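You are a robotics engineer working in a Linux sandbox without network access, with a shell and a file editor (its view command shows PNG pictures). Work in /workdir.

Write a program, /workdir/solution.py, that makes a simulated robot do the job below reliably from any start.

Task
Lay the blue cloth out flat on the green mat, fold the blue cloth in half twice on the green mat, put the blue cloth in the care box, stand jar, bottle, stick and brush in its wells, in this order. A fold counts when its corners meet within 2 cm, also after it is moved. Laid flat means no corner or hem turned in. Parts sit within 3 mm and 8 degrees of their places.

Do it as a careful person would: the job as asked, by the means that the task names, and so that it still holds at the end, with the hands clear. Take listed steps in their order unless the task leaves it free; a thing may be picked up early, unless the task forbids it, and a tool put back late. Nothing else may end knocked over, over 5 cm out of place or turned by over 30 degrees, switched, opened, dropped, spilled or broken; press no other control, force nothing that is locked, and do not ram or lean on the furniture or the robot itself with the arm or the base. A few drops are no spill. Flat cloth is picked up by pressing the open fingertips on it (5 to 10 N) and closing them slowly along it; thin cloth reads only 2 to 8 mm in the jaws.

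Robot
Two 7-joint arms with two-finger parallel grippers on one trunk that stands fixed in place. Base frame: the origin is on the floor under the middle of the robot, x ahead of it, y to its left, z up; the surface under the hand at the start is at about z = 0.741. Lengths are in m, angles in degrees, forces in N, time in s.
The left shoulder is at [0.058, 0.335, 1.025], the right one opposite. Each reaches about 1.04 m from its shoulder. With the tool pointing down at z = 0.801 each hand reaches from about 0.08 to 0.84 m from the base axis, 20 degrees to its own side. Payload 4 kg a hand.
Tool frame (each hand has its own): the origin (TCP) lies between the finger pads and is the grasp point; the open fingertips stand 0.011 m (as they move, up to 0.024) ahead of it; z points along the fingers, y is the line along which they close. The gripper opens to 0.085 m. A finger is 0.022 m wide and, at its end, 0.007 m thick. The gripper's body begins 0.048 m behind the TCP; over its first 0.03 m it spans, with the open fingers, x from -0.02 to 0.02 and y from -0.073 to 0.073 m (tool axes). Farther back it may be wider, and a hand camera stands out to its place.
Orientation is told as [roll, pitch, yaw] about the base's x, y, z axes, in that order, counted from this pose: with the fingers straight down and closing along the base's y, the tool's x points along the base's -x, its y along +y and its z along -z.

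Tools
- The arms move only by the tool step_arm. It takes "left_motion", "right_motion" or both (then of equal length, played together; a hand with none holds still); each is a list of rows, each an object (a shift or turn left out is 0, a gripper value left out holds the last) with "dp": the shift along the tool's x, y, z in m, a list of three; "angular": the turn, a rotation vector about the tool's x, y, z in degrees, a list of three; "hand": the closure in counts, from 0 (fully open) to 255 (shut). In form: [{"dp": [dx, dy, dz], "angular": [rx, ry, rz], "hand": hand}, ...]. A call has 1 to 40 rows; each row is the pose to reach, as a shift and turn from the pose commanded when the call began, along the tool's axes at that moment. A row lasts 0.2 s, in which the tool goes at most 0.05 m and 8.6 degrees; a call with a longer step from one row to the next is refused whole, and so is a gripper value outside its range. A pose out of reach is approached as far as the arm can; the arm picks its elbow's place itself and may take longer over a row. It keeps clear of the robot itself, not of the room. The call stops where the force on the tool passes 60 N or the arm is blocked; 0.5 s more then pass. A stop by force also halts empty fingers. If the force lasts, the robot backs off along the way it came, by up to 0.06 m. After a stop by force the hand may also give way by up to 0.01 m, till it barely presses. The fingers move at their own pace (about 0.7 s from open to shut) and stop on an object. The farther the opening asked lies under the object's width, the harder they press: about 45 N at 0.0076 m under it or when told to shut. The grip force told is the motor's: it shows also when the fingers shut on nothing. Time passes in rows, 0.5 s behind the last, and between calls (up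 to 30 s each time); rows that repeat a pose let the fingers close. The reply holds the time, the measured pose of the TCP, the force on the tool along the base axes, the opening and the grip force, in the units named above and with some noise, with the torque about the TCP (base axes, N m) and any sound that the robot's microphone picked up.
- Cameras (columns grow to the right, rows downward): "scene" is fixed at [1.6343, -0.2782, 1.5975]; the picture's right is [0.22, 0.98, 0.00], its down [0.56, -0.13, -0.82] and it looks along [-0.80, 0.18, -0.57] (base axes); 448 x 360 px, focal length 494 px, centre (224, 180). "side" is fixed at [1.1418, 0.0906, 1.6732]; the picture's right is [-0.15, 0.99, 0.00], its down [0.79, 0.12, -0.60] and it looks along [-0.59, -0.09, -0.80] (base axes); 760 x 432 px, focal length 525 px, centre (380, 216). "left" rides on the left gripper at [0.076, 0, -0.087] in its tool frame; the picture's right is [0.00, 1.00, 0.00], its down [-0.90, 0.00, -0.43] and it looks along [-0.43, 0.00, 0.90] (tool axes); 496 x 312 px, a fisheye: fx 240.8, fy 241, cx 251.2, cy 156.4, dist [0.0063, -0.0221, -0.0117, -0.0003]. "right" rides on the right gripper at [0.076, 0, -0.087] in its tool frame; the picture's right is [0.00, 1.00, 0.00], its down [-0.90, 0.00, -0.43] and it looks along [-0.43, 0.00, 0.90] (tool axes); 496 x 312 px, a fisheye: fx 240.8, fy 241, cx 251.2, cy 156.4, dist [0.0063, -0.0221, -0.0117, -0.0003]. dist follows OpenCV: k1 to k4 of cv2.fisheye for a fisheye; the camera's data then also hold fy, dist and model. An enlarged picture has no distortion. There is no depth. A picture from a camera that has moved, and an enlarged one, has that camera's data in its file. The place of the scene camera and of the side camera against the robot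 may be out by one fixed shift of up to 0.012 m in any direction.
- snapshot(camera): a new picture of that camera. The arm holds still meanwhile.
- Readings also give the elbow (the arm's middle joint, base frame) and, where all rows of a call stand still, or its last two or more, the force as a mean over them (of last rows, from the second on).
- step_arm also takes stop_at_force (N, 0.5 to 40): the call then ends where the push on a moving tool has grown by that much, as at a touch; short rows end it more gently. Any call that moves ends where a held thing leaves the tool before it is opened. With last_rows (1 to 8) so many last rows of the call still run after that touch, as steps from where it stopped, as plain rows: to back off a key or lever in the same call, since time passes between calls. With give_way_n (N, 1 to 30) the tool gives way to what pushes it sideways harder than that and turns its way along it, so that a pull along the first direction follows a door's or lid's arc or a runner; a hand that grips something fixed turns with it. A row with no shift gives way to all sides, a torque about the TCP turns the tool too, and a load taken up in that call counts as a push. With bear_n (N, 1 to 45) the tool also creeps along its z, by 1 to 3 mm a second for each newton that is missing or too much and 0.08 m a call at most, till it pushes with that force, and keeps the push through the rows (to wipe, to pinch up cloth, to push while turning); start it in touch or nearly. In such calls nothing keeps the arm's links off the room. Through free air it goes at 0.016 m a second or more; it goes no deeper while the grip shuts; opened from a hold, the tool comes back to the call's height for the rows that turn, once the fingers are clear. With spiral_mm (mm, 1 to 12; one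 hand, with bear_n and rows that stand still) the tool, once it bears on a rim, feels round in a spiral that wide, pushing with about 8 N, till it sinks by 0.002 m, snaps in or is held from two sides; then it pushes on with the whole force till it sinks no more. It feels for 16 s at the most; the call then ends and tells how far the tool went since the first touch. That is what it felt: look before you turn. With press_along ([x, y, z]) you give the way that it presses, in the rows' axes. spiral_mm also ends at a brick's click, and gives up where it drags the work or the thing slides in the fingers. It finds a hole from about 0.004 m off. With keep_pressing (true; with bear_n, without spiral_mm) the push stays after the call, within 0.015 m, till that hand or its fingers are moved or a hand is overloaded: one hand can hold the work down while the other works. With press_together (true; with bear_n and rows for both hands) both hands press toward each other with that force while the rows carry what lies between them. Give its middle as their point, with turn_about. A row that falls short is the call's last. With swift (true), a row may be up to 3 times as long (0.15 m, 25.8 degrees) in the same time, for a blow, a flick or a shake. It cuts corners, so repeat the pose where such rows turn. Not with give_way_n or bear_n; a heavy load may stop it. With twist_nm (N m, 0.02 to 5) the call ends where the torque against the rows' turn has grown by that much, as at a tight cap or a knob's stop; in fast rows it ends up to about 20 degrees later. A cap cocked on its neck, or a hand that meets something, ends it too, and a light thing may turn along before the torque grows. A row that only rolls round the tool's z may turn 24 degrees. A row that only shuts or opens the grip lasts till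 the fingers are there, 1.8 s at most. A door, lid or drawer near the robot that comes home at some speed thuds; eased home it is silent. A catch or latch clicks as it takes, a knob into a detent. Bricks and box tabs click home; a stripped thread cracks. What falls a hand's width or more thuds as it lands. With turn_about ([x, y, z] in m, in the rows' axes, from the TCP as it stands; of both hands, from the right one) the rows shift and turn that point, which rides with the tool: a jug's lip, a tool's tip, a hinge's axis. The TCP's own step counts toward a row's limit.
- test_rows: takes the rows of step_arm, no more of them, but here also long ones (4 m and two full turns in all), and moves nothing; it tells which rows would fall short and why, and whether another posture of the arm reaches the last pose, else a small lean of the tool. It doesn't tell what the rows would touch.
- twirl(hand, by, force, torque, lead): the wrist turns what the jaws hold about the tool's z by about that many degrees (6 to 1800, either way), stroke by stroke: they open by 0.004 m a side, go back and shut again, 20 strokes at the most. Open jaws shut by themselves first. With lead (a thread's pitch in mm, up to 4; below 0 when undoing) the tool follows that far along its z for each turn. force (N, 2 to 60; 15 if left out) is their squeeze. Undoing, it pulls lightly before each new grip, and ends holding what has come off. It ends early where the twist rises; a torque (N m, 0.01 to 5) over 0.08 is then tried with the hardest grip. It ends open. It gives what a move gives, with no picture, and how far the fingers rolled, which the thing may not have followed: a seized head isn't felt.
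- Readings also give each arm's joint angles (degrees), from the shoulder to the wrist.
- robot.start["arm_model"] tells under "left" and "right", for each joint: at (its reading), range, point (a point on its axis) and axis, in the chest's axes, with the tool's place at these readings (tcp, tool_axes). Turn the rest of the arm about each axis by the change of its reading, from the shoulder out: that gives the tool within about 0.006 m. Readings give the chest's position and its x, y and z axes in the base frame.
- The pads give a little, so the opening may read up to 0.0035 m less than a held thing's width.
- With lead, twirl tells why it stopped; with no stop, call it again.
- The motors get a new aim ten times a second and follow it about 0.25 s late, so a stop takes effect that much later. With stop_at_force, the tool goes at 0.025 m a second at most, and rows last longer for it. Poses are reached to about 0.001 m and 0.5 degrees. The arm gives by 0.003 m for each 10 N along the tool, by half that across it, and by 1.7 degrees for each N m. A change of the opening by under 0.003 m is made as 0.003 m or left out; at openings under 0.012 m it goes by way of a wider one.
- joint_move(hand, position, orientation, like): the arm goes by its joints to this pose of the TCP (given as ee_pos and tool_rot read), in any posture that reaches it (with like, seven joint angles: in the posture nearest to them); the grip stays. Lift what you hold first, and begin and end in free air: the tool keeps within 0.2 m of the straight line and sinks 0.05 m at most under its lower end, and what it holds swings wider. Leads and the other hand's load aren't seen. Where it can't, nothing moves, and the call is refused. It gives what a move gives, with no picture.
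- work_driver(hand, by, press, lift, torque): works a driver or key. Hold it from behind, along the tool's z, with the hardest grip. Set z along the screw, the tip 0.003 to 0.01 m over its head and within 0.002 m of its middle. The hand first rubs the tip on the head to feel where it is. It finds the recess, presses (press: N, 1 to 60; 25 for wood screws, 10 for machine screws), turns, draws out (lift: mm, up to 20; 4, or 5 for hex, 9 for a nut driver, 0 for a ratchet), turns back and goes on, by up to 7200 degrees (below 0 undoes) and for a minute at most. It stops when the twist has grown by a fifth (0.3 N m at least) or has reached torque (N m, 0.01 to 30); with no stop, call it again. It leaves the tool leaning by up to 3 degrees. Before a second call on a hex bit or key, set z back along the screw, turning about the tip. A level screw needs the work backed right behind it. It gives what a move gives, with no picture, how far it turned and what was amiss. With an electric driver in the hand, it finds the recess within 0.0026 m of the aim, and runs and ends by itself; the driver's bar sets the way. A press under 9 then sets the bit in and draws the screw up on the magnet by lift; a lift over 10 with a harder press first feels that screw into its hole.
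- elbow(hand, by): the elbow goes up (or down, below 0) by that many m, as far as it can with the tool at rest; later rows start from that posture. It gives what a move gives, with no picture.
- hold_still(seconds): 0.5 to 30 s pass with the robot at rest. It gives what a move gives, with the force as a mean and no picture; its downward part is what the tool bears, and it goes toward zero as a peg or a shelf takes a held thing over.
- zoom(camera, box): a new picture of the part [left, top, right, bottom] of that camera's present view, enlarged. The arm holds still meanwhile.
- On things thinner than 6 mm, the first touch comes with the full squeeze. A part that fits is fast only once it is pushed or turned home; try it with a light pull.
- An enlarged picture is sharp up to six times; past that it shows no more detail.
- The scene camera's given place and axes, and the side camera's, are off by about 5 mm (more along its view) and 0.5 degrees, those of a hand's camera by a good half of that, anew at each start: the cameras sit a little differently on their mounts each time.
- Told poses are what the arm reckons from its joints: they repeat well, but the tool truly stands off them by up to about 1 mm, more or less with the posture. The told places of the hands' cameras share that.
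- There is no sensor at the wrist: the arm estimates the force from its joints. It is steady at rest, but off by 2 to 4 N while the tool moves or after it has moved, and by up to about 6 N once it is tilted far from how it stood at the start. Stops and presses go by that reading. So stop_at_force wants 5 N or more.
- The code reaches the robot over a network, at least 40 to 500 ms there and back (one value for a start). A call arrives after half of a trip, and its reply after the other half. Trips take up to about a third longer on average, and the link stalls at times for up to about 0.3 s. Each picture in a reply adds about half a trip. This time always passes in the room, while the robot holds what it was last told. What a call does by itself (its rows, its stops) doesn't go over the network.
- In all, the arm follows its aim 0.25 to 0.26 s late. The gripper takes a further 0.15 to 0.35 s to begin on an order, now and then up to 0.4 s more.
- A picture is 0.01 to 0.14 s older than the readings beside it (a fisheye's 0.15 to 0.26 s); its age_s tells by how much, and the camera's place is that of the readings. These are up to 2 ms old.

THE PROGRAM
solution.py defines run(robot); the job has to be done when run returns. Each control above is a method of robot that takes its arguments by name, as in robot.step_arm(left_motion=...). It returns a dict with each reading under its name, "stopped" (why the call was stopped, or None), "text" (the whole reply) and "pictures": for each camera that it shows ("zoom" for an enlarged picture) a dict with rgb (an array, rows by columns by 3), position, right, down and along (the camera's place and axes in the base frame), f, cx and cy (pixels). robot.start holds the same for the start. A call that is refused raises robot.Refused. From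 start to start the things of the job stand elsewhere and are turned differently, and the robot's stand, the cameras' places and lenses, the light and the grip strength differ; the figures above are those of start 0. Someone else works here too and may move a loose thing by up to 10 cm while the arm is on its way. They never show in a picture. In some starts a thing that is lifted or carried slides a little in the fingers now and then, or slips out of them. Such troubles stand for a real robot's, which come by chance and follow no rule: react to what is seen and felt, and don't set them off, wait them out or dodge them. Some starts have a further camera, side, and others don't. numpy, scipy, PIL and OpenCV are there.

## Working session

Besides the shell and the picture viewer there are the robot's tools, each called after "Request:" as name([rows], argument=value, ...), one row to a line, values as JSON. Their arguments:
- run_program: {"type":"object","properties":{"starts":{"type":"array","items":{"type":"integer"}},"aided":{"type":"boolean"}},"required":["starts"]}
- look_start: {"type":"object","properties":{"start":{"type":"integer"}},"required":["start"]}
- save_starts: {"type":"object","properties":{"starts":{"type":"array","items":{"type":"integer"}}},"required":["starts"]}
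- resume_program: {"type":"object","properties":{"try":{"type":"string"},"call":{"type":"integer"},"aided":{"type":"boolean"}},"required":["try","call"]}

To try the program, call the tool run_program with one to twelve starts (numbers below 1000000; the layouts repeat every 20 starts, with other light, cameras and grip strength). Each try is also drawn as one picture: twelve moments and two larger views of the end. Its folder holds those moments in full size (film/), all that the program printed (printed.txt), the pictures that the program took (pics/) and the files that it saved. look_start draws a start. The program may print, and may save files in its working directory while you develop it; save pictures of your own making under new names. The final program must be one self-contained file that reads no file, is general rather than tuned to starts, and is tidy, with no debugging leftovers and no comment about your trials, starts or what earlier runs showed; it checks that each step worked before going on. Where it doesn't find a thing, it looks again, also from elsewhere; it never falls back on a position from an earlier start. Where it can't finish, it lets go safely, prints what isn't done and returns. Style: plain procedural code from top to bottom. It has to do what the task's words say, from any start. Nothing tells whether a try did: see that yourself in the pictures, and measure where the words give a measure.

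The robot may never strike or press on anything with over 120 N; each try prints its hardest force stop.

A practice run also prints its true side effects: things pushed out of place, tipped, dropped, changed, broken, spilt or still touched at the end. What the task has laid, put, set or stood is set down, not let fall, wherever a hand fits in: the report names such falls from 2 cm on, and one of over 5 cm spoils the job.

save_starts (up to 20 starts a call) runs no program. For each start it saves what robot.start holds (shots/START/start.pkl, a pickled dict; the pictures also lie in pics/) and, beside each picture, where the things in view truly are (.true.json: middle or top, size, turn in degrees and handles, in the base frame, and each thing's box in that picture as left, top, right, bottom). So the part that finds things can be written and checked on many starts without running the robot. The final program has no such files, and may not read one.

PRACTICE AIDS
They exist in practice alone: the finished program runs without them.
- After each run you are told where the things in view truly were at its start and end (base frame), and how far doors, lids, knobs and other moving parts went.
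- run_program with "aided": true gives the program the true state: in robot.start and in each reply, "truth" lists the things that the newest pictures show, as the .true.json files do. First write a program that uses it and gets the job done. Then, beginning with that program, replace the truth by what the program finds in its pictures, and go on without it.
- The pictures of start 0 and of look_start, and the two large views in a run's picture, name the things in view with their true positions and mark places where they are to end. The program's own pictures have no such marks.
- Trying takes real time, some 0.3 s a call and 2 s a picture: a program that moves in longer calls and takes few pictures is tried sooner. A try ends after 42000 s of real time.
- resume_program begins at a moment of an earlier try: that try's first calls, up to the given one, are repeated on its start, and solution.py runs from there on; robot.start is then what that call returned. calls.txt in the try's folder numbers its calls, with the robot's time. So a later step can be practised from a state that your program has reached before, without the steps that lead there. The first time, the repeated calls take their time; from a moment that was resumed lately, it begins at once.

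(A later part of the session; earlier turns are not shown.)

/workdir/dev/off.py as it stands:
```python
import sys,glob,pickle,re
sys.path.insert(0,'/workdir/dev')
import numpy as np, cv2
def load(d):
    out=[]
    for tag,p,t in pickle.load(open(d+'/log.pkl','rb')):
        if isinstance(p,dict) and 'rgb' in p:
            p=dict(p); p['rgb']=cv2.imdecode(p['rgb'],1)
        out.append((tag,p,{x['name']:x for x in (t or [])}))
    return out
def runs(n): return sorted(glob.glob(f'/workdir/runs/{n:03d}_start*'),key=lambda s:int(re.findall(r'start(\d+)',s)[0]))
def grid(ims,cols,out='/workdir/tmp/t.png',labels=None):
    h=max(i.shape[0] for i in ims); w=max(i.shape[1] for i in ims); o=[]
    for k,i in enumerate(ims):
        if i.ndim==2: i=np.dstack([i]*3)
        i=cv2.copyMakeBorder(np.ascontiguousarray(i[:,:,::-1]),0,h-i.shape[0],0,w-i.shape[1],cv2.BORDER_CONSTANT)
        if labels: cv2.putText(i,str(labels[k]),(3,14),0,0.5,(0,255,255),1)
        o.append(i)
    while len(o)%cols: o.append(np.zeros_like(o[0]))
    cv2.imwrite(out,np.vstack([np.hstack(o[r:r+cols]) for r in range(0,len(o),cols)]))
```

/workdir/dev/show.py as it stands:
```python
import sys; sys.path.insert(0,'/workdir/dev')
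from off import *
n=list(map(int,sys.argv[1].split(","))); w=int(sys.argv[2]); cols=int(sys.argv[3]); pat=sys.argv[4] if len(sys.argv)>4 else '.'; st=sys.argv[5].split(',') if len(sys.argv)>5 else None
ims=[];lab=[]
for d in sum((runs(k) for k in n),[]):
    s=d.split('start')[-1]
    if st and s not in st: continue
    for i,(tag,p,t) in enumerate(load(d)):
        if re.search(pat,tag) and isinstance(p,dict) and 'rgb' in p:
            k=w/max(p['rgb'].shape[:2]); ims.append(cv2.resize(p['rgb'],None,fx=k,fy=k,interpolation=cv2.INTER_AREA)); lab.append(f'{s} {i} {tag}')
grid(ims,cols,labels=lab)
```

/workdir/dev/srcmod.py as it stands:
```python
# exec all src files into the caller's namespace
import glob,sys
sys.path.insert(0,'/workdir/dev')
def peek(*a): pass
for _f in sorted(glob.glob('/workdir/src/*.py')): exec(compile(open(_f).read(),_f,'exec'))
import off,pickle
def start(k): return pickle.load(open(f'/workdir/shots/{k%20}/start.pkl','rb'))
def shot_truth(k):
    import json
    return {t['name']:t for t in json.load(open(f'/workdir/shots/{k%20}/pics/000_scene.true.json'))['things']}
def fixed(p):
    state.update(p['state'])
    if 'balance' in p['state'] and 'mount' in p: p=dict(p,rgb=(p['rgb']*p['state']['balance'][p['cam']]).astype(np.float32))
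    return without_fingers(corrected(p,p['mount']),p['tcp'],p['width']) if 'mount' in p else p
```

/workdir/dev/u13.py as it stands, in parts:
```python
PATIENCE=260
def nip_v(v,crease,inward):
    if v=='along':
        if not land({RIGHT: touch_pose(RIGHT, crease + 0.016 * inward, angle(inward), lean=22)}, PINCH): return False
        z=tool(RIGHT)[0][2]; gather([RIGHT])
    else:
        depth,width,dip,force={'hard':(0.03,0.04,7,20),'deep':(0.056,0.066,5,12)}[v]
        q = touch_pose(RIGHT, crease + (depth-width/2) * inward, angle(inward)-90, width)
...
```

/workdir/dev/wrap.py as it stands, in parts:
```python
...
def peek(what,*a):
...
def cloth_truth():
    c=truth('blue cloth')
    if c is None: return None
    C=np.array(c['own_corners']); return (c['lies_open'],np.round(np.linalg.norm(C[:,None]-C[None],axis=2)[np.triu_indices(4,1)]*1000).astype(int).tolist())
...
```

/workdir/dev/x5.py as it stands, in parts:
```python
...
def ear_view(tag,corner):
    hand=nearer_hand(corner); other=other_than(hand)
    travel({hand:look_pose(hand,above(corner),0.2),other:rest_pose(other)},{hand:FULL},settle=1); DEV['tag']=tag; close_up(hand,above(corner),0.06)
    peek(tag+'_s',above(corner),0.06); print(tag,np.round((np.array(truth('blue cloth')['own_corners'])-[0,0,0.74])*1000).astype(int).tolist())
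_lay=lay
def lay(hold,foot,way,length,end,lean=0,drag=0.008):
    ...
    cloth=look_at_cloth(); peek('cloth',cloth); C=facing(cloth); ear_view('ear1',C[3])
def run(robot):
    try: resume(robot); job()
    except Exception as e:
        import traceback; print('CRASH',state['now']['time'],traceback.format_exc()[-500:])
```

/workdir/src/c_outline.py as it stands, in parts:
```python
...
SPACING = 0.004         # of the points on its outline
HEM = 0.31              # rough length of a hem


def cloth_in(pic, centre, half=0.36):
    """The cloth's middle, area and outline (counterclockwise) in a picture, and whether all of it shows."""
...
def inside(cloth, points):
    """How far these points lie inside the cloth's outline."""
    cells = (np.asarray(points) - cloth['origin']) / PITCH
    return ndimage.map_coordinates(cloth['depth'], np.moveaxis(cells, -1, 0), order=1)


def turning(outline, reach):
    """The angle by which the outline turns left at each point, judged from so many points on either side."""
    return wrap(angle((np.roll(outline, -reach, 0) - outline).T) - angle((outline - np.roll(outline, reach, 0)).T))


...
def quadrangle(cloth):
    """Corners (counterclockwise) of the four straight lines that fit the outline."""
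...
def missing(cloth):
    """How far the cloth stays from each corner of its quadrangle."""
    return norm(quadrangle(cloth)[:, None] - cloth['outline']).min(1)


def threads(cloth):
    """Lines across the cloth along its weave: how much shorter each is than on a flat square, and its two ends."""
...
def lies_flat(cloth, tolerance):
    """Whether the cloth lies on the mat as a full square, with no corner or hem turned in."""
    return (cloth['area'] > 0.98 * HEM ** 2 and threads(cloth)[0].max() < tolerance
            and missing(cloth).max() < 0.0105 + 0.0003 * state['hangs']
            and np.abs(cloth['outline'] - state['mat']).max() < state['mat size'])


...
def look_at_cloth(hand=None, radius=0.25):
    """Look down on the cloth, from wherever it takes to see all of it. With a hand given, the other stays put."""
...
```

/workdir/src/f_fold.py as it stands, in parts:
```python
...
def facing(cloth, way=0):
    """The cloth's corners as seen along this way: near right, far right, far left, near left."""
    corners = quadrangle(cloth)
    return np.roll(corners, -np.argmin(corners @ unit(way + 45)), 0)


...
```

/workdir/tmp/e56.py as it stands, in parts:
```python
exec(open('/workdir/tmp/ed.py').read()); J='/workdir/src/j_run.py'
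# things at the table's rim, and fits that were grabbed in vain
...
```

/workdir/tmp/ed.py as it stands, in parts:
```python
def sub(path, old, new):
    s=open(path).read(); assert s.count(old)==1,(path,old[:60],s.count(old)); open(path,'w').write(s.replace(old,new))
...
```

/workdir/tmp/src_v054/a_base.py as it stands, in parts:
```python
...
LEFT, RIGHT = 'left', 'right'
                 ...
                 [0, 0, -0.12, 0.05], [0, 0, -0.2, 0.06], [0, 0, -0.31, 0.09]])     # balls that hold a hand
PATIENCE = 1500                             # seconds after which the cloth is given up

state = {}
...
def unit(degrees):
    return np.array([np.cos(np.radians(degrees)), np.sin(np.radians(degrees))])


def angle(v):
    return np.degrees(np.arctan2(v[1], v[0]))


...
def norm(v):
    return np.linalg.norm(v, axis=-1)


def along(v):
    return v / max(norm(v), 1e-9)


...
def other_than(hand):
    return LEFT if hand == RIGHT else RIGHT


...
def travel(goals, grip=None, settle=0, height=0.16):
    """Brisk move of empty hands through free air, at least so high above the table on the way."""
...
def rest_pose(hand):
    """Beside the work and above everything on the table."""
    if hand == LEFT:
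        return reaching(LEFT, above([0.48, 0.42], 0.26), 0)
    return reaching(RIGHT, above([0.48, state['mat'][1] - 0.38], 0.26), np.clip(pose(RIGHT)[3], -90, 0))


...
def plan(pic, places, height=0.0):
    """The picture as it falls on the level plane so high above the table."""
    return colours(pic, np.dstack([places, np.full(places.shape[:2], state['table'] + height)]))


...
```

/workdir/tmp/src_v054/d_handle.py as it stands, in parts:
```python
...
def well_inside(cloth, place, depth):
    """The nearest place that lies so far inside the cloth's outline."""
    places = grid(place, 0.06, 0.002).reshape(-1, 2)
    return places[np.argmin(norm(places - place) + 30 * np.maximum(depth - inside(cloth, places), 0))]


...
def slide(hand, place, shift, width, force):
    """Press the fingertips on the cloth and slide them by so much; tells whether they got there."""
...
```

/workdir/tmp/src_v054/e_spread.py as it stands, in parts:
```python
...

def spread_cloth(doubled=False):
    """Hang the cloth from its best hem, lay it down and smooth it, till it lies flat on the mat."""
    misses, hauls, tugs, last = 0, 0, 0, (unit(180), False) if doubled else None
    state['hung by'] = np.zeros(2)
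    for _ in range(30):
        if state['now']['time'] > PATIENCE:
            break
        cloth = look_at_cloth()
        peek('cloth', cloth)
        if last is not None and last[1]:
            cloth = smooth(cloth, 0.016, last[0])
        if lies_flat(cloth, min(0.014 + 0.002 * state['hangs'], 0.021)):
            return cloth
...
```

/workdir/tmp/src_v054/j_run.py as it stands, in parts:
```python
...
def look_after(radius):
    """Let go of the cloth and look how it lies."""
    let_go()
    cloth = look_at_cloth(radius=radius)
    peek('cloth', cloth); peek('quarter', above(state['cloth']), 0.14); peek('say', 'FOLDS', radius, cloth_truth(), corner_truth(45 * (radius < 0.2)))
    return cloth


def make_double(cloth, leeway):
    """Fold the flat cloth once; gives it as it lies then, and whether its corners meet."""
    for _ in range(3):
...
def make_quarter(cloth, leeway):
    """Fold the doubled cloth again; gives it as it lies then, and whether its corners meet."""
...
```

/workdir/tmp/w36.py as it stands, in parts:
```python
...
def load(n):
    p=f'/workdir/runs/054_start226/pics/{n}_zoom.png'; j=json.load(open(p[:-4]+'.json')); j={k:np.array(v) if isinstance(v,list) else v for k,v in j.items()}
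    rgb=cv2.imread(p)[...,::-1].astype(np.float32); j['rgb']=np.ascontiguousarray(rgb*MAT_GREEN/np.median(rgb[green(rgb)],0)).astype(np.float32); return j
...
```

View /workdir/tmp/t.png

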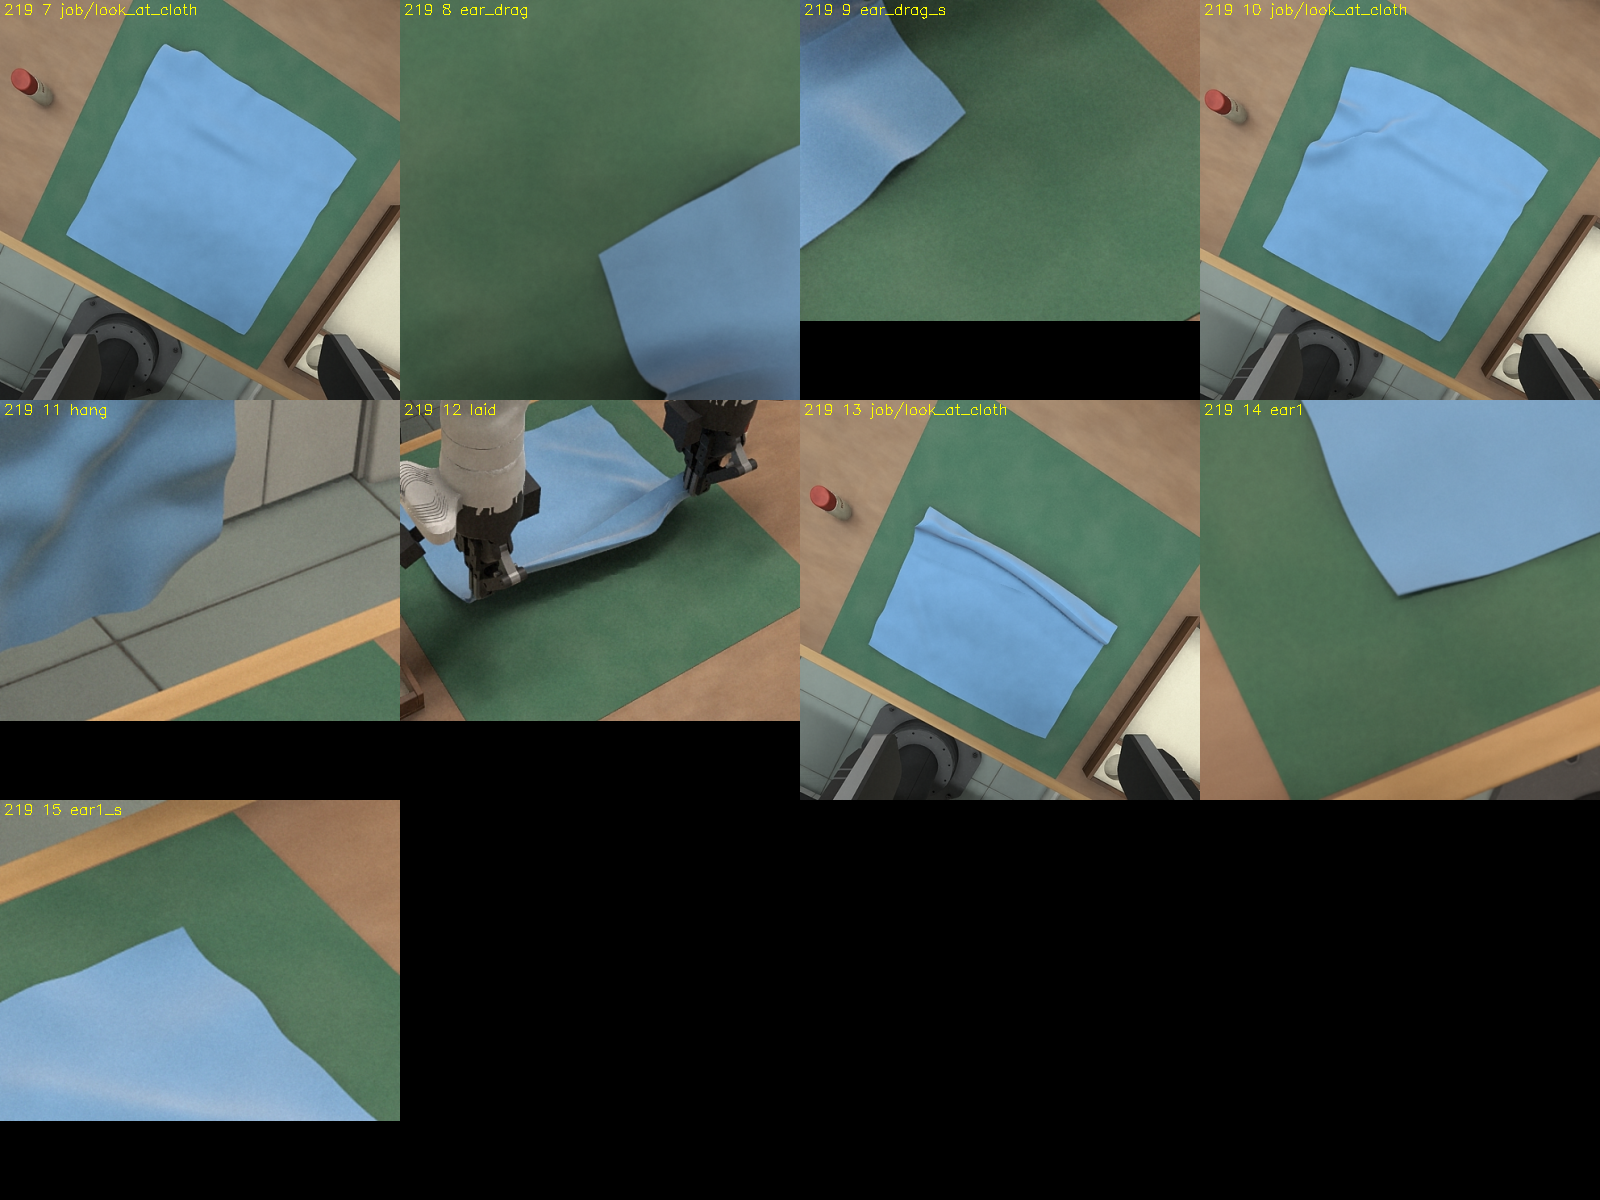

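```bash
cd /workdir && cat > tmp/e57.py <<'EOF'
exec(open('/workdir/tmp/ed.py').read()); J='/workdir/src/j_run.py'
sub(C,"HEM = 0.31              # rough length of a hem\n","HEM = 0.31              # rough length of a hem\nBLUNT = 0.011           # a corner that lacks more than this is turned in\n")
sub(C,'''    return (cloth['area'] > 0.98 * HEM ** 2 and threads(cloth)[0].max() < tolerance
            and missing(cloth).max() < 0.0105 + 0.0003 * state['hangs']
''','''    return (cloth['area'] > 0.98 * HEM ** 2 and threads(cloth)[0].max() < tolerance and missing(cloth).max() < BLUNT
''')
sub(E,'''def spread_cloth(doubled=False):''','''def turn_out(cloth):
    """Where just a corner's tip is turned under, draw the corner inward till the tip rolls out, and pull it back by the
    tip; tells whether there was such a corner."""
    corners, lacks = quadrangle(cloth), missing(cloth)
    k = np.argmax(lacks)
    if not (BLUNT <= lacks[k] < 0.03 and cloth['area'] > 0.93 * HEM ** 2 and threads(cloth)[0].max() < 2.2 * lacks[k]):
        return False
    hand, out = LEFT if corners[k, 1] > cloth['middle'][1] else RIGHT, along(corners[k] - corners[k - 2])
    peek('say', 'turn out', k, lacks, cloth_truth())
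    travel({other_than(hand): rest_pose(other_than(hand))})
    if slide(hand, corners[k] - (0.07 + lacks[k]) * out, -(0.015 + 1.5 * lacks[k]) * out, 0.015, 6):
        place = well_inside(look_at_cloth(), corners[k] - lacks[k] * out, 0.016)
        travel({other_than(hand): rest_pose(other_than(hand))})
        slide(hand, place, corners[k] - 0.022 * out - place, 0.015, 6)
    return True


def spread_cloth(doubled=False):''')
sub(E,'''    misses, hauls, tugs, last = 0, 0, 0, (unit(180), False) if doubled else None
''','''    misses, hauls, tugs, tips, last = 0, 0, 0, 0, (unit(180), False) if doubled else None
''')
sub(E,'''            return cloth
        ranked''','''            return cloth
        tips = tips + 1 if tips < 3 and turn_out(cloth) else 0
        if tips:
            continue
        ranked''')
sub(E,"for _ in range(30):","for _ in range(40):")
sub(A,"PATIENCE = 1500 ","PATIENCE = 2400 ")
EOF
python3 tmp/e57.py; python3 - <<'EOF'
s=open('/workdir/dev/x5.py').read(); i=s.index('_lay=lay'); j=s.index('def run(robot)')
s=s[:i]+'''PATIENCE=260
def job():
    state['hangs']=1
    cloth=spread_cloth(); state['hung by']=unit(0); print('FLAT',state['now']['time'],cloth_truth()); ear_view('ear',facing(cloth)[2])
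    cloth,good=make_double(cloth,0); print('DOUBLE',good,cloth_truth())
    if good: cloth,good=make_quarter(cloth,0); print('QUARTER',good,cloth_truth())
'''+s[j:]
open('/workdir/dev/x6.py','w').write(s)
EOF
bash dev/mk.sh dev/x6.py
```

```text
2070 solution.py
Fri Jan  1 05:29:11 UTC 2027
```

Request:
resume_program(try="053_start219", call=85, aided=true)

```text
start 219: the program ran to its end; ended at 305 s after 82 calls; force stops 0; side effects: none; picture: runs/057_start219/film.png
truly, at the start (base frame, m): blue cloth middle [0.799, 0.238, 0.756], its own corners [[0.698, 0.295, 0.741], [0.78, 0.246, 0.741], [0.955, 0.207, 0.741], [0.766, 0.155, 0.743]], 25% lying open; green mat top [0.66, 0.0, 0.741], turned -90.0 degrees; care box top [0.665, -0.345, 0.746], turned -90.0 degrees; polish jar middle [0.554, 0.43, 0.763], turned -158.0 degrees; dip bottle middle [0.68, 0.409, 0.777], turned 107.0 degrees; rouge stick middle [0.649, 0.263, 0.769], turned 64.0 degrees; dusting brush middle [0.485, 0.46, 0.777], turned -1.0 degrees; walnut care box middle [0.63, -0.345, 0.755], turned -90.0 degrees
truly, at the end (base frame, m): blue cloth middle [0.618, 0.007, 0.744], its own corners [[0.727, 0.007, 0.745], [0.719, 0.008, 0.746], [0.715, 0.007, 0.742], [0.722, 0.005, 0.744]], 26% lying open; green mat top [0.66, 0.0, 0.741], turned -90.0 degrees; care box top [0.665, -0.345, 0.746], turned -90.0 degrees; polish jar middle [0.554, 0.43, 0.763], turned -158.0 degrees; dip bottle middle [0.68, 0.409, 0.777], turned 107.0 degrees; rouge stick middle [0.649, 0.263, 0.769], turned 64.0 degrees; dusting brush middle [0.485, 0.46, 0.777], turned -1.0 degrees; walnut care box middle [0.63, -0.345, 0.755], turned -90.0 degrees
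FLAT 212.8 (0.97, [303, 436, 313, 305, 433, 307])
ear [[493, 155, 2], [796, 150, 2], [799, -155, 2], [492, -158, 5]]
DOUBLE True (0.5, [6, 318, 316, 312, 310, 5])
QUARTER True (0.26, [8, 12, 5, 6, 5, 8])
```

```bash
cd /workdir; cat runs/057_start219/notes.txt | cut -c1-200; python3 dev/show.py 57 400 4 'ear|look'
```

```text
181.9 cloth (0.97, [284, 436, 313, 295, 410, 307]) sides [308, 308, 313, 314] gaps [6, 13, 2, 4] slack 17
181.9 turn out 1 [0.0061, 0.013, 0.0023, 0.0035] (0.97, [284, 436, 313, 295, 410, 307])
212.8 cloth (0.97, [303, 436, 313, 305, 433, 307]) sides [307, 305, 314, 314] gaps [6, 5, 3, 3] slack 11
230.3 pinch ('l', 0.002, 44.1) ('r', 0.002, 44.0)
245.7 cloth (0.5, [6, 318, 316, 312, 310, 5]) sides [155, 314, 159, 317] gaps [3, 1, 1, 7] slack 164
245.7 FOLDS 0.21 (0.5, [6, 318, 316, 312, 310, 5]) [[-160, 2], [-154, 3], [158, -4], [156, 0]]
245.7 top [0.0, 0.0] (0.5, [6, 318, 316, 312, 310, 5]) [[-160, 2], [-154, 3], [158, -4], [156, 0]]
259.5 bared 0.013 0.003 [[-160, 3], [-150, -1], [154, -3], [156, 1]]
274.4 gripped 0.0041 [[-142, 4], [-135, -1], [138, -4], [138, 2]]
276.0 under [-15.5002, 0.0611] True 0.0036
288.3 double 0.002 0.0036
294.4 level [[0, -140, -11], [-11, -146, 0], [-8, -145, 2], [2, -143, 4]]
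304.3 cloth (0.26, [8, 12, 5, 6, 5, 8]) sides [160, 164, 160, 163] gaps [2, 2, 3, 4] slack 154
304.3 FOLDS 0.15 (0.26, [8, 12, 5, 6, 5, 8]) [[4, 5], [-2, 0], [-4, -4], [2, 0]]
304.3 top [0.0035, -0.0036] (0.26, [8, 12, 5, 6, 5, 8]) [[4, 5], [-2, 0], [-4, -4], [2, 0]]
```

View /workdir/tmp/t.png

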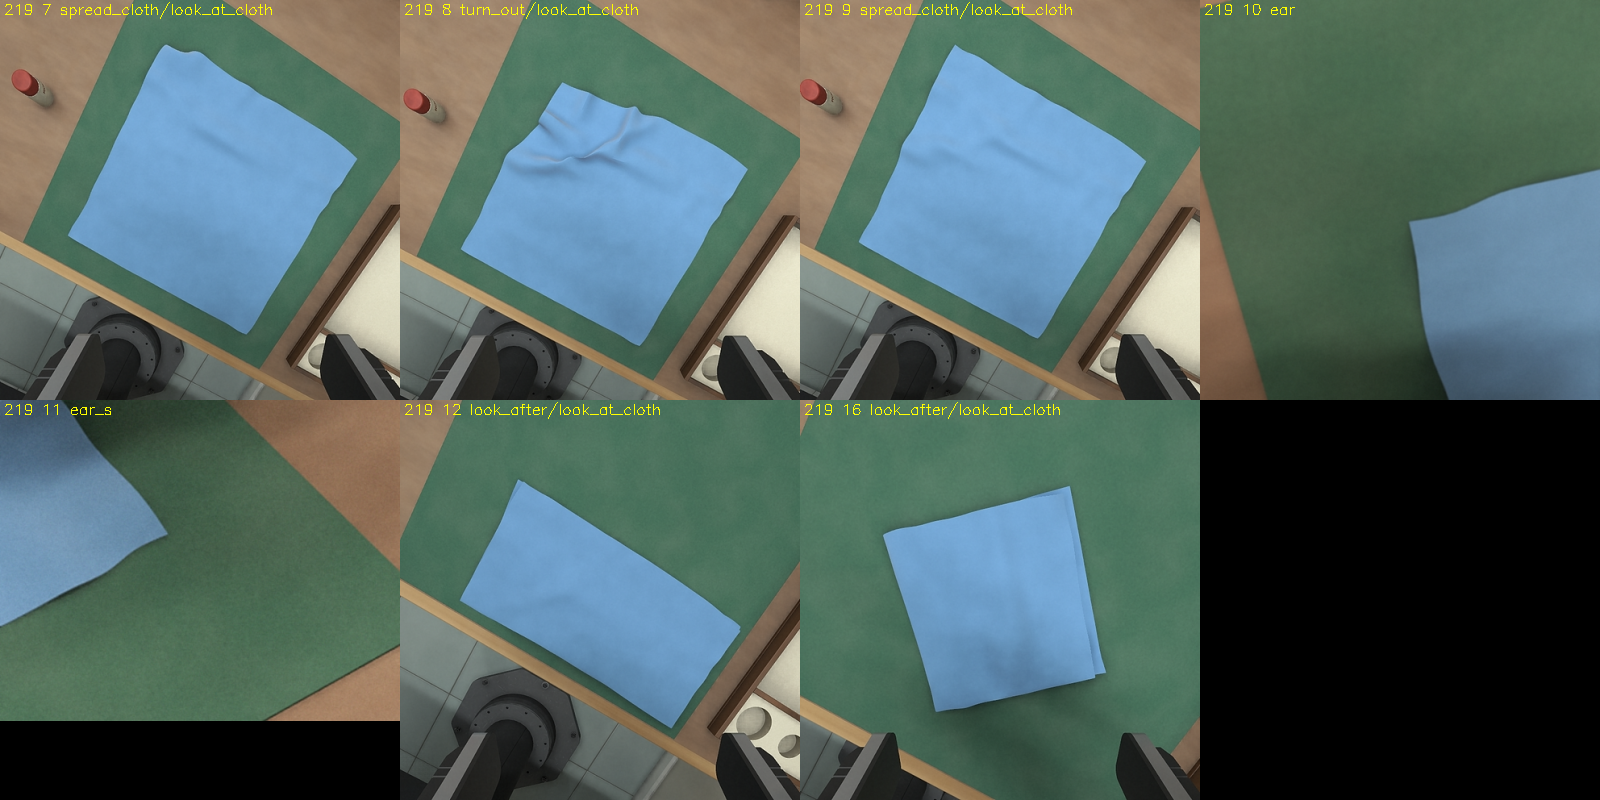

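```bash
cd /workdir
cat > tmp/w38.py <<'EOF'
import sys; exec(open('/workdir/dev/srcmod.py').read())
from multiprocessing import Pool
def one(d):
    out=[]
    try: L=off.load(d)
    except Exception: return out
    for tag,p,t in L:
        if not (isinstance(p,dict) and 'look_at_cloth' in tag and t and 'mount' in p): continue
        c=next((x for x in t if x['name']=='blue cloth'),None)
        if not c or c['lies_open']<0.8: continue
        pic=fixed(p); rgb=pic['rgb']; cl=(p['rgb'][...,2]>245)&(p['rgb'][...,0]<240); rgb[cl,2]=np.maximum(rgb[cl,2],1.25*rgb[cl,1])
        cloth=cloth_in(pic,state['cloth'])
        if not cloth or not cloth['whole'] or cloth['area']<0.93*HEM**2: continue
        Q=quadrangle(cloth); T=np.array(c['own_corners']); m=missing(cloth); O=cloth['outline']
        for k in range(4):
            j=np.argmin(norm(T[:,:2]-Q[k])); near=norm(O-Q[k])<0.04
            under=float(inside(cloth,T[j:j+1,:2])[0])
            out.append((d[-12:],p['time'],m[k]*1000,norm(T[j,:2]-Q[k])*1000,under*1000,(T[j,2]-0.74)*1000,turning(O,3)[near].max() if near.any() else 0,turning(O,5)[near].max() if near.any() else 0,turning(O,2)[near].min() if near.any() else 0,threads(cloth)[0].max()*1000,cloth['area']/HEM**2))
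    return out
ds=sum((off.runs(k) for k in (39,43,44,45,46,47,48,49,55,56,57)),[])
R=sum(Pool(4).map(one,ds),[]); pickle.dump(R,open('/workdir/tmp/ears.pkl','wb')); print(len(R))
for r in sorted(R,key=lambda r:-r[4])[:45]: print(r[0],' '.join(f'{x:.0f}' for x in r[1:-1]),f'{r[-1]:.2f}')
A=np.array([r[2:] for r in R]); ok=A[:,2]<5
print('clean: missing pct',np.percentile(A[ok,0],[50,90,97,99,100]).round(1),'turn3',np.percentile(A[ok,4],[0,1,3,10,50]).round(),'turn5',np.percentile(A[ok,5],[0,1,3,10,50]).round())
EOF
echo 'run time missing true_off under z turn3 turn5 notch threads area'; python3 tmp/w38.py
```

```text
run time missing true_off under z turn3 turn5 notch threads areamultiprocessing.pool.RemoteTraceback: 
"""
Traceback (most recent call last):
  File "/workdir/tmp/w38.py", line 9, in one
    c=next((x for x in t if x['name']=='blue cloth'),None)
  File "/workdir/tmp/w38.py", line 9, in <genexpr>
    c=next((x for x in t if x['name']=='blue cloth'),None)
                            ~^^^^^^^^
TypeError: string indices must be integers, not 'str'
"""

The above exception was the direct cause of the following exception:

Traceback (most recent call last):
  File "/workdir/tmp/w38.py", line 21, in <module>
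    R=sum(Pool(4).map(one,ds),[]); pickle.dump(R,open('/workdir/tmp/ears.pkl','wb')); print(len(R))
          ~~~~~~~~~~~^^^^^^^^
TypeError: string indices must be integers, not 'str'
```

```bash
cd /workdir && sed -i "s/c=next((x for x in t if x\['name'\]=='blue cloth'),None)/c=t.get('blue cloth')/" tmp/w38.py && echo 'run time missing true_off under z turn3 turn5 notch threads area'; python3 tmp/w38.py 2>&1 | tail -50
```

```text
run time missing true_off under z turn3 turn5 notch threads area
1144
/039_start40 93 7 64 51 14 40 51 -6 76 0.95
047_start101 521 27 53 26 2 62 62 -12 45 1.01
047_start101 505 15 41 24 2 64 67 -17 39 1.00
048_start120 266 11 29 15 2 49 47 -15 16 1.02
047_start109 365 5 20 15 2 44 60 -1 31 0.96
047_start108 365 25 43 15 2 58 58 -40 27 1.02
047_start108 332 37 56 15 2 61 48 3 40 0.98
048_start120 250 14 30 15 2 45 45 -13 21 1.01
047_start108 379 22 43 15 2 47 44 -59 28 1.02
047_start108 350 29 46 14 2 51 59 -37 29 1.00
055_start219 182 13 27 14 2 52 65 -22 17 1.01
047_start109 380 11 28 14 2 47 58 -6 30 0.97
057_start219 182 13 27 14 2 52 65 -17 17 1.01
/045_start61 186 10 24 14 2 55 66 -15 17 1.03
056_start219 183 13 27 14 2 54 66 -17 17 1.01
048_start120 236 19 36 14 2 45 46 -21 27 0.98
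049_start142 259 20 38 13 2 54 64 -22 26 1.01
/045_start61 168 15 28 13 2 42 52 -15 22 1.02
047_start105 441 14 26 13 2 56 49 -21 11 1.03
048_start131 128 6 23 12 2 70 76 -10 22 0.98
047_start101 421 14 36 12 2 40 58 -6 58 0.94
/039_start41 250 10 21 11 2 51 53 -12 25 1.02
/039_start41 267 11 21 11 2 50 49 -17 15 1.03
047_start117 291 13 24 11 16 42 45 -11 40 0.94
047_start117 393 3 20 10 15 41 45 -11 19 0.99
047_start105 427 14 25 10 2 53 59 -29 17 1.02
047_start117 458 13 22 10 16 42 45 -5 57 0.94
048_start135 634 24 33 10 21 35 48 3 49 0.95
047_start117 304 14 24 10 16 44 45 -10 48 0.95
049_start142 273 8 22 10 2 60 68 -10 26 1.01
047_start105 413 17 26 10 2 49 55 -21 17 1.01
047_start108 350 13 22 10 13 31 42 -3 29 1.00
048_start135 648 24 33 10 21 36 47 0 44 0.96
047_start117 472 13 22 9 16 42 45 -9 16 1.03
048_start132 157 10 20 9 2 72 81 -23 30 1.02
047_start117 379 6 17 9 15 36 45 -3 18 0.98
048_start135 648 4 13 9 22 53 67 -10 44 0.96
047_start108 332 12 20 9 13 33 44 -4 40 0.98
048_start135 634 4 13 9 22 51 67 -10 49 0.95
049_start150 346 14 29 9 2 51 49 -17 33 0.98
047_start108 365 12 20 8 13 38 48 -9 27 1.02
047_start104 461 7 15 8 16 52 67 0 15 1.02
047_start104 444 7 15 8 16 58 67 -10 20 1.02
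047_start107 354 13 23 8 2 65 63 -17 33 0.97
048_start131 142 2 12 7 2 70 80 -19 19 0.98
clean: missing pct [ 4.9  9.2 13.2 19.5 32. ] turn3 [ 2. 37. 49. 55. 65.] turn5 [ 3. 53. 61. 64. 75.]
```

```bash
cd /workdir && cat > tmp/w39.py <<'EOF'
import sys; exec(open('/workdir/dev/srcmod.py').read())
from multiprocessing import Pool
def one(d):
    out=[]
    for tag,p,t in off.load(d):
        if not (isinstance(p,dict) and 'look_at_cloth' in tag and t and 'mount' in p): continue
        c=t.get('blue cloth')
        if not c or c['lies_open']<0.8: continue
        pic=fixed(p); rgb=pic['rgb']; cl=(p['rgb'][...,2]>245)&(p['rgb'][...,0]<240); rgb[cl,2]=np.maximum(rgb[cl,2],1.25*rgb[cl,1])
        cloth=cloth_in(pic,state['cloth'])
        if not cloth or not cloth['whole'] or cloth['area']<0.96*HEM**2 or threads(cloth)[0].max()>0.032: continue
        Q=quadrangle(cloth); T=np.array(c['own_corners']); m=missing(cloth); O=cloth['outline']
        for k in range(4):
            j=np.argmin(norm(T[:,:2]-Q[k])); u=along(Q[k-2]-Q[k]); a,b=unit(angle(u)-45),unit(angle(u)+45); s=np.arange(-0.015,0.075,0.0005)
            im=plan(pic,Q[k]+s[:,None,None]*a+s[:,None]*b)
            out.append(dict(run=d[-12:].strip('/'),t=p['time'],m=m[k],off=norm(T[j,:2]-Q[k]),under=float(inside(cloth,T[j:j+1,:2])[0]),z=T[j,2]-0.74,tip=(T[j,:2]-Q[k])@np.array([a,b]).T,im=np.clip(im,0,255).astype(np.uint8),O=(O-Q[k])@np.array([a,b]).T,th=threads(cloth)[0].max(),j=j))
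    return out
ds=sum((off.runs(k) for k in (39,43,44,45,46,47,48,49,57)),[])
R=sum(Pool(4).map(one,ds),[]); pickle.dump(R,open('/workdir/tmp/ears.pkl','wb')); print(len(R))
EOF
python3 tmp/w39.py; cat > tmp/w40.py <<'EOF'
import pickle,cv2,numpy as np
R=pickle.load(open('/workdir/tmp/ears.pkl','rb'))
S=sorted([r for r in R if r['under']>0.0065],key=lambda r:-r['under'])[:32]+sorted([r for r in R if r['under']<=0.0065 and r['th']<0.022],key=lambda r:-r['m'])[:16]
ims=[]
for r in S:
    im=r['im'][...,::-1].copy(); p=((r['tip']+0.015)/0.0005).astype(int); cv2.circle(im,(int(p[1]),int(p[0])),3,(0,0,255),-1)
    cv2.putText(im,f"{r['run'][-3:]} {r['t']:.0f} c{r['j']}",(60,160),0,0.4,(0,0,0),1); cv2.putText(im,f"m{r['m']*1e3:.0f} u{r['under']*1e3:.0f} z{r['z']*1e3:.0f} t{r['th']*1e3:.0f}",(50,175),0,0.4,(0,0,0),1); ims.append(im)
ims+=[0*ims[0]]*(-len(ims)%8)
cv2.imwrite('/workdir/tmp/t.png',np.vstack([np.hstack(ims[i:i+8]) for i in range(0,len(ims),8)]))
EOF
python3 tmp/w40.py
```

```text
800
```

View /workdir/tmp/t.png

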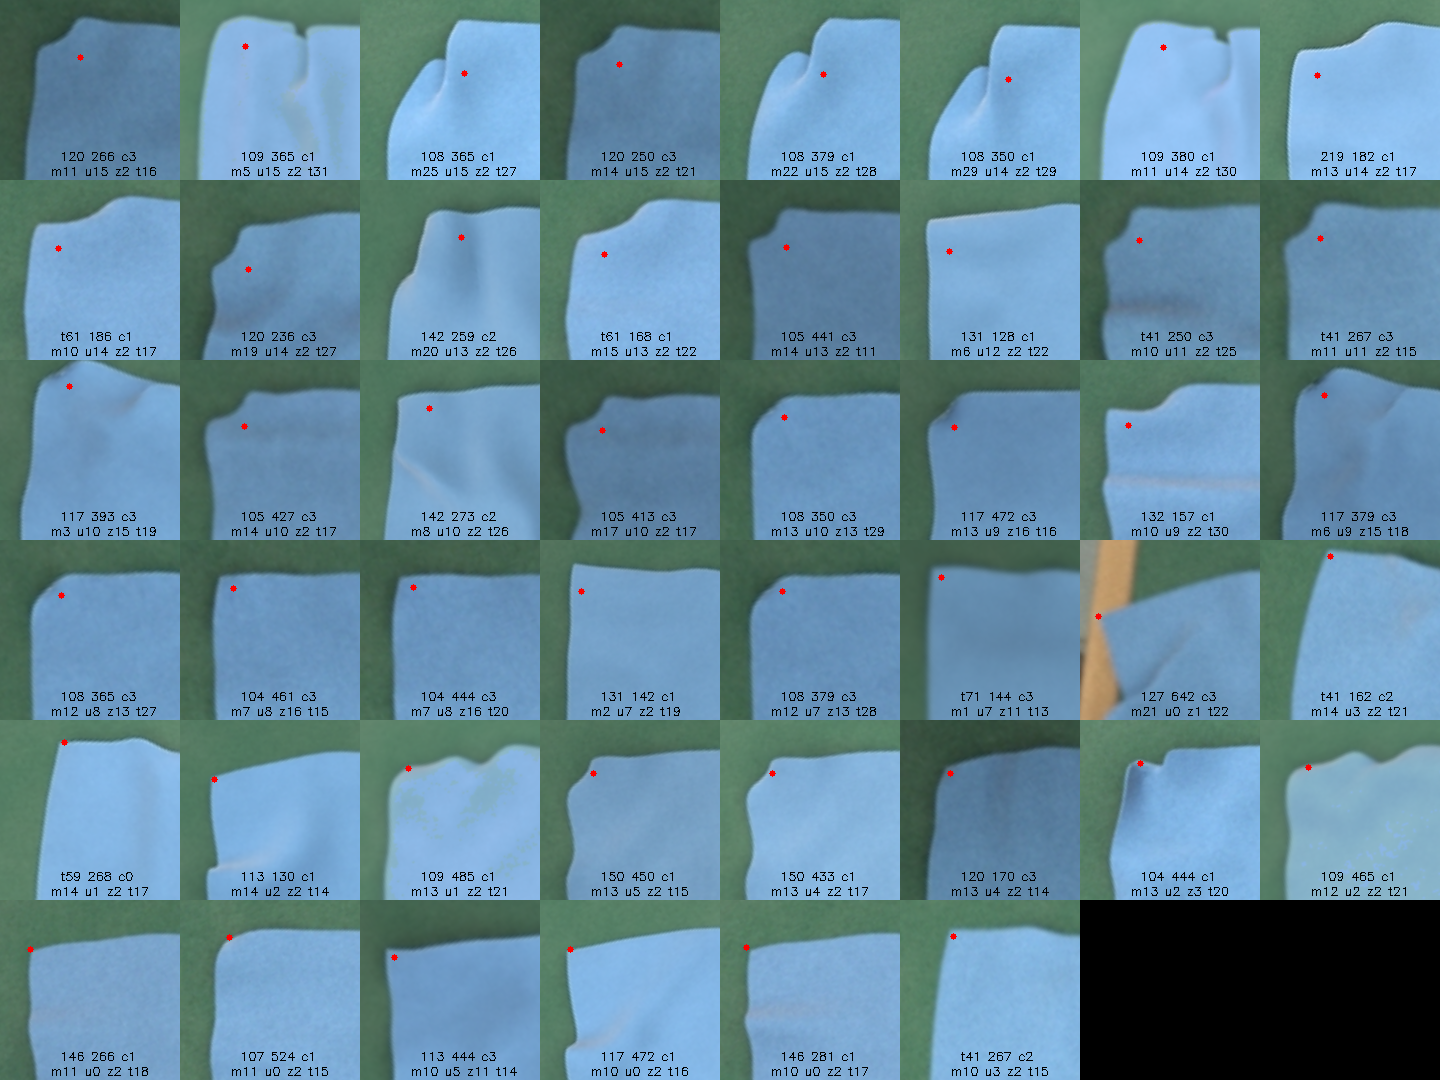

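```bash
cd /workdir && cat > tmp/w41.py <<'EOF'
import pickle,cv2,numpy as np
from scipy import ndimage
R=pickle.load(open('/workdir/tmp/ears.pkl','rb')); norm=lambda v:np.linalg.norm(v,axis=-1)
def notch(O,reach=4,rad=0.028):
    a,b=np.roll(O,reach,0),np.roll(O,-reach,0); c=b-a; d=O-a
    sag=(c[:,0]*d[:,1]-c[:,1]*d[:,0])/norm(c)
    near=norm(O)<rad
    return sag[near].max() if near.any() else 0
for reach in (3,4):
  for rad in (0.024,0.028):
    N=np.array([notch(r['O'],reach,rad) for r in R])*1e3; M=np.array([r['m'] for r in R])*1e3; U=np.array([r['under'] for r in R])*1e3; Z=np.array([r['z'] for r in R])*1e3; TH=np.array([r['th'] for r in R])*1e3
    ear=(U>8.5)&(Z<5); clean=(U<4)&(TH<22)
    print(reach,rad,'ears',[(round(m),round(n,1)) for m,n in sorted(zip(M[ear],N[ear]))][:14])
    for w in (0,1.5,2.5):
        S=M+w*np.maximum(N,0)
        print('   w',w,'ear',np.sort(S[ear]).round(1)[:9],'clean top',np.sort(S[clean])[::-1].round(1)[:22],clean.sum())
EOF
python3 tmp/w41.py | sed 's/np.float64//g'
```

```text
3 0.024 ears [(5, (-0.1)), (6, (0.3)), (8, (0.8)), (10, (1.4)), (10, (3.0)), (10, (1.0)), (11, (1.2)), (11, (1.1)), (11, (0.4)), (13, (0.5)), (14, (0.8)), (14, (1.6)), (14, (2.4)), (15, (1.2))]
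   w 0 ear [ 4.6  5.8  8.   9.6 10.1 10.5 10.6 10.8 11.5] clean top [20.8 14.  13.8 13.5 13.4 13.  11.5 10.8 10.5 10.4 10.3 10.1  9.8  9.7
  9.6  9.6  9.5  9.4  9.3  9.3  9.3  9.2] 546
   w 1.5 ear [ 4.6  6.3  9.2 11.7 11.9 12.1 12.5 12.5 13.8] clean top [20.8 17.3 14.1 14.  13.8 13.5 13.3 10.8 10.6 10.5 10.3 10.1  9.8  9.8
  9.7  9.6  9.6  9.5  9.4  9.3  9.3  9.3] 546
   w 2.5 ear [ 4.6  6.6 10.  12.5 12.9 13.  13.5 13.7 14.4] clean top [20.8 20.1 14.5 14.4 14.  13.8 13.5 10.8 10.7 10.5 10.5 10.3 10.2 10.1
  9.8  9.7  9.7  9.6  9.6  9.6  9.5  9.5] 546
3 0.028 ears [(5, (-0.1)), (6, (0.3)), (8, (0.8)), (10, (1.9)), (10, (3.0)), (10, (1.0)), (11, (1.2)), (11, (1.1)), (11, (0.4)), (13, (2.2)), (14, (0.8)), (14, (1.6)), (14, (2.4)), (15, (2.0))]
   w 0 ear [ 4.6  5.8  8.   9.6 10.1 10.5 10.6 10.8 11.5] clean top [20.8 14.  13.8 13.5 13.4 13.  11.5 10.8 10.5 10.4 10.3 10.1  9.8  9.7
  9.6  9.6  9.5  9.4  9.3  9.3  9.3  9.2] 546
   w 1.5 ear [ 4.6  6.3  9.2 11.9 12.1 12.4 12.5 12.5 14.6] clean top [20.8 17.4 14.1 14.  13.8 13.7 13.3 11.  10.6 10.5 10.3 10.3 10.1 10.1
 10.1  9.8  9.8  9.6  9.6  9.6  9.5  9.5] 546
   w 2.5 ear [ 4.6  6.6 10.  12.5 12.9 13.5 13.7 14.3 16.1] clean top [20.8 20.3 14.5 14.4 14.  13.8 13.8 12.6 11.1 10.8 10.7 10.5 10.5 10.4
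 10.3 10.3 10.2 10.1 10.1  9.9  9.8  9.7] 546
4 0.024 ears [(5, (-0.7)), (6, (0.4)), (8, (-0.0)), (10, (2.3)), (10, (4.4)), (10, (-0.5)), (11, (-0.3)), (11, (-0.5)), (11, (0.1)), (13, (0.4)), (14, (-0.5)), (14, (0.0)), (14, (1.2)), (15, (1.4))]
   w 0 ear [ 4.6  5.8  8.   9.6 10.1 10.5 10.6 10.8 11.5] clean top [20.8 14.  13.8 13.5 13.4 13.  11.5 10.8 10.5 10.4 10.3 10.1  9.8  9.7
  9.6  9.6  9.5  9.4  9.3  9.3  9.3  9.2] 546
   w 1.5 ear [ 4.6  6.4  8.  10.5 10.6 10.8 11.7 13.1 13.6] clean top [20.8 14.8 14.  13.8 13.5 13.4 12.2 10.8 10.5 10.4 10.3 10.1  9.8  9.7
  9.6  9.6  9.5  9.4  9.3  9.3  9.3  9.2] 546
   w 2.5 ear [ 4.6  6.9  8.  10.5 10.6 10.8 11.8 14.  14.1] clean top [20.8 15.9 14.  13.8 13.5 13.4 12.6 10.8 10.5 10.4 10.3 10.2 10.1 10.
  9.8  9.8  9.7  9.6  9.6  9.6  9.5  9.4] 546
4 0.028 ears [(5, (-0.4)), (6, (0.4)), (8, (-0.0)), (10, (2.7)), (10, (4.4)), (10, (-0.5)), (11, (-0.3)), (11, (-0.5)), (11, (0.1)), (13, (3.4)), (14, (-0.5)), (14, (0.0)), (14, (1.2)), (15, (2.8))]
   w 0 ear [ 4.6  5.8  8.   9.6 10.1 10.5 10.6 10.8 11.5] clean top [20.8 14.  13.8 13.5 13.4 13.  11.5 10.8 10.5 10.4 10.3 10.1  9.8  9.7
  9.6  9.6  9.5  9.4  9.3  9.3  9.3  9.2] 546
   w 1.5 ear [ 4.6  6.4  8.  10.5 10.6 10.8 11.7 13.7 14.1] clean top [20.8 15.9 14.  13.8 13.5 13.4 12.2 11.  10.8 10.5 10.4 10.3 10.1 10.1
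  9.8  9.7  9.7  9.6  9.6  9.6  9.4  9.4] 546
   w 2.5 ear [ 4.6  6.9  8.  10.5 10.6 10.8 11.8 14.1 14.3] clean top [20.8 17.8 14.  13.9 13.8 13.6 13.5 13.4 12.6 10.8 10.8 10.5 10.5 10.4
 10.3 10.2 10.1  9.9  9.8  9.7  9.6  9.6] 546
```

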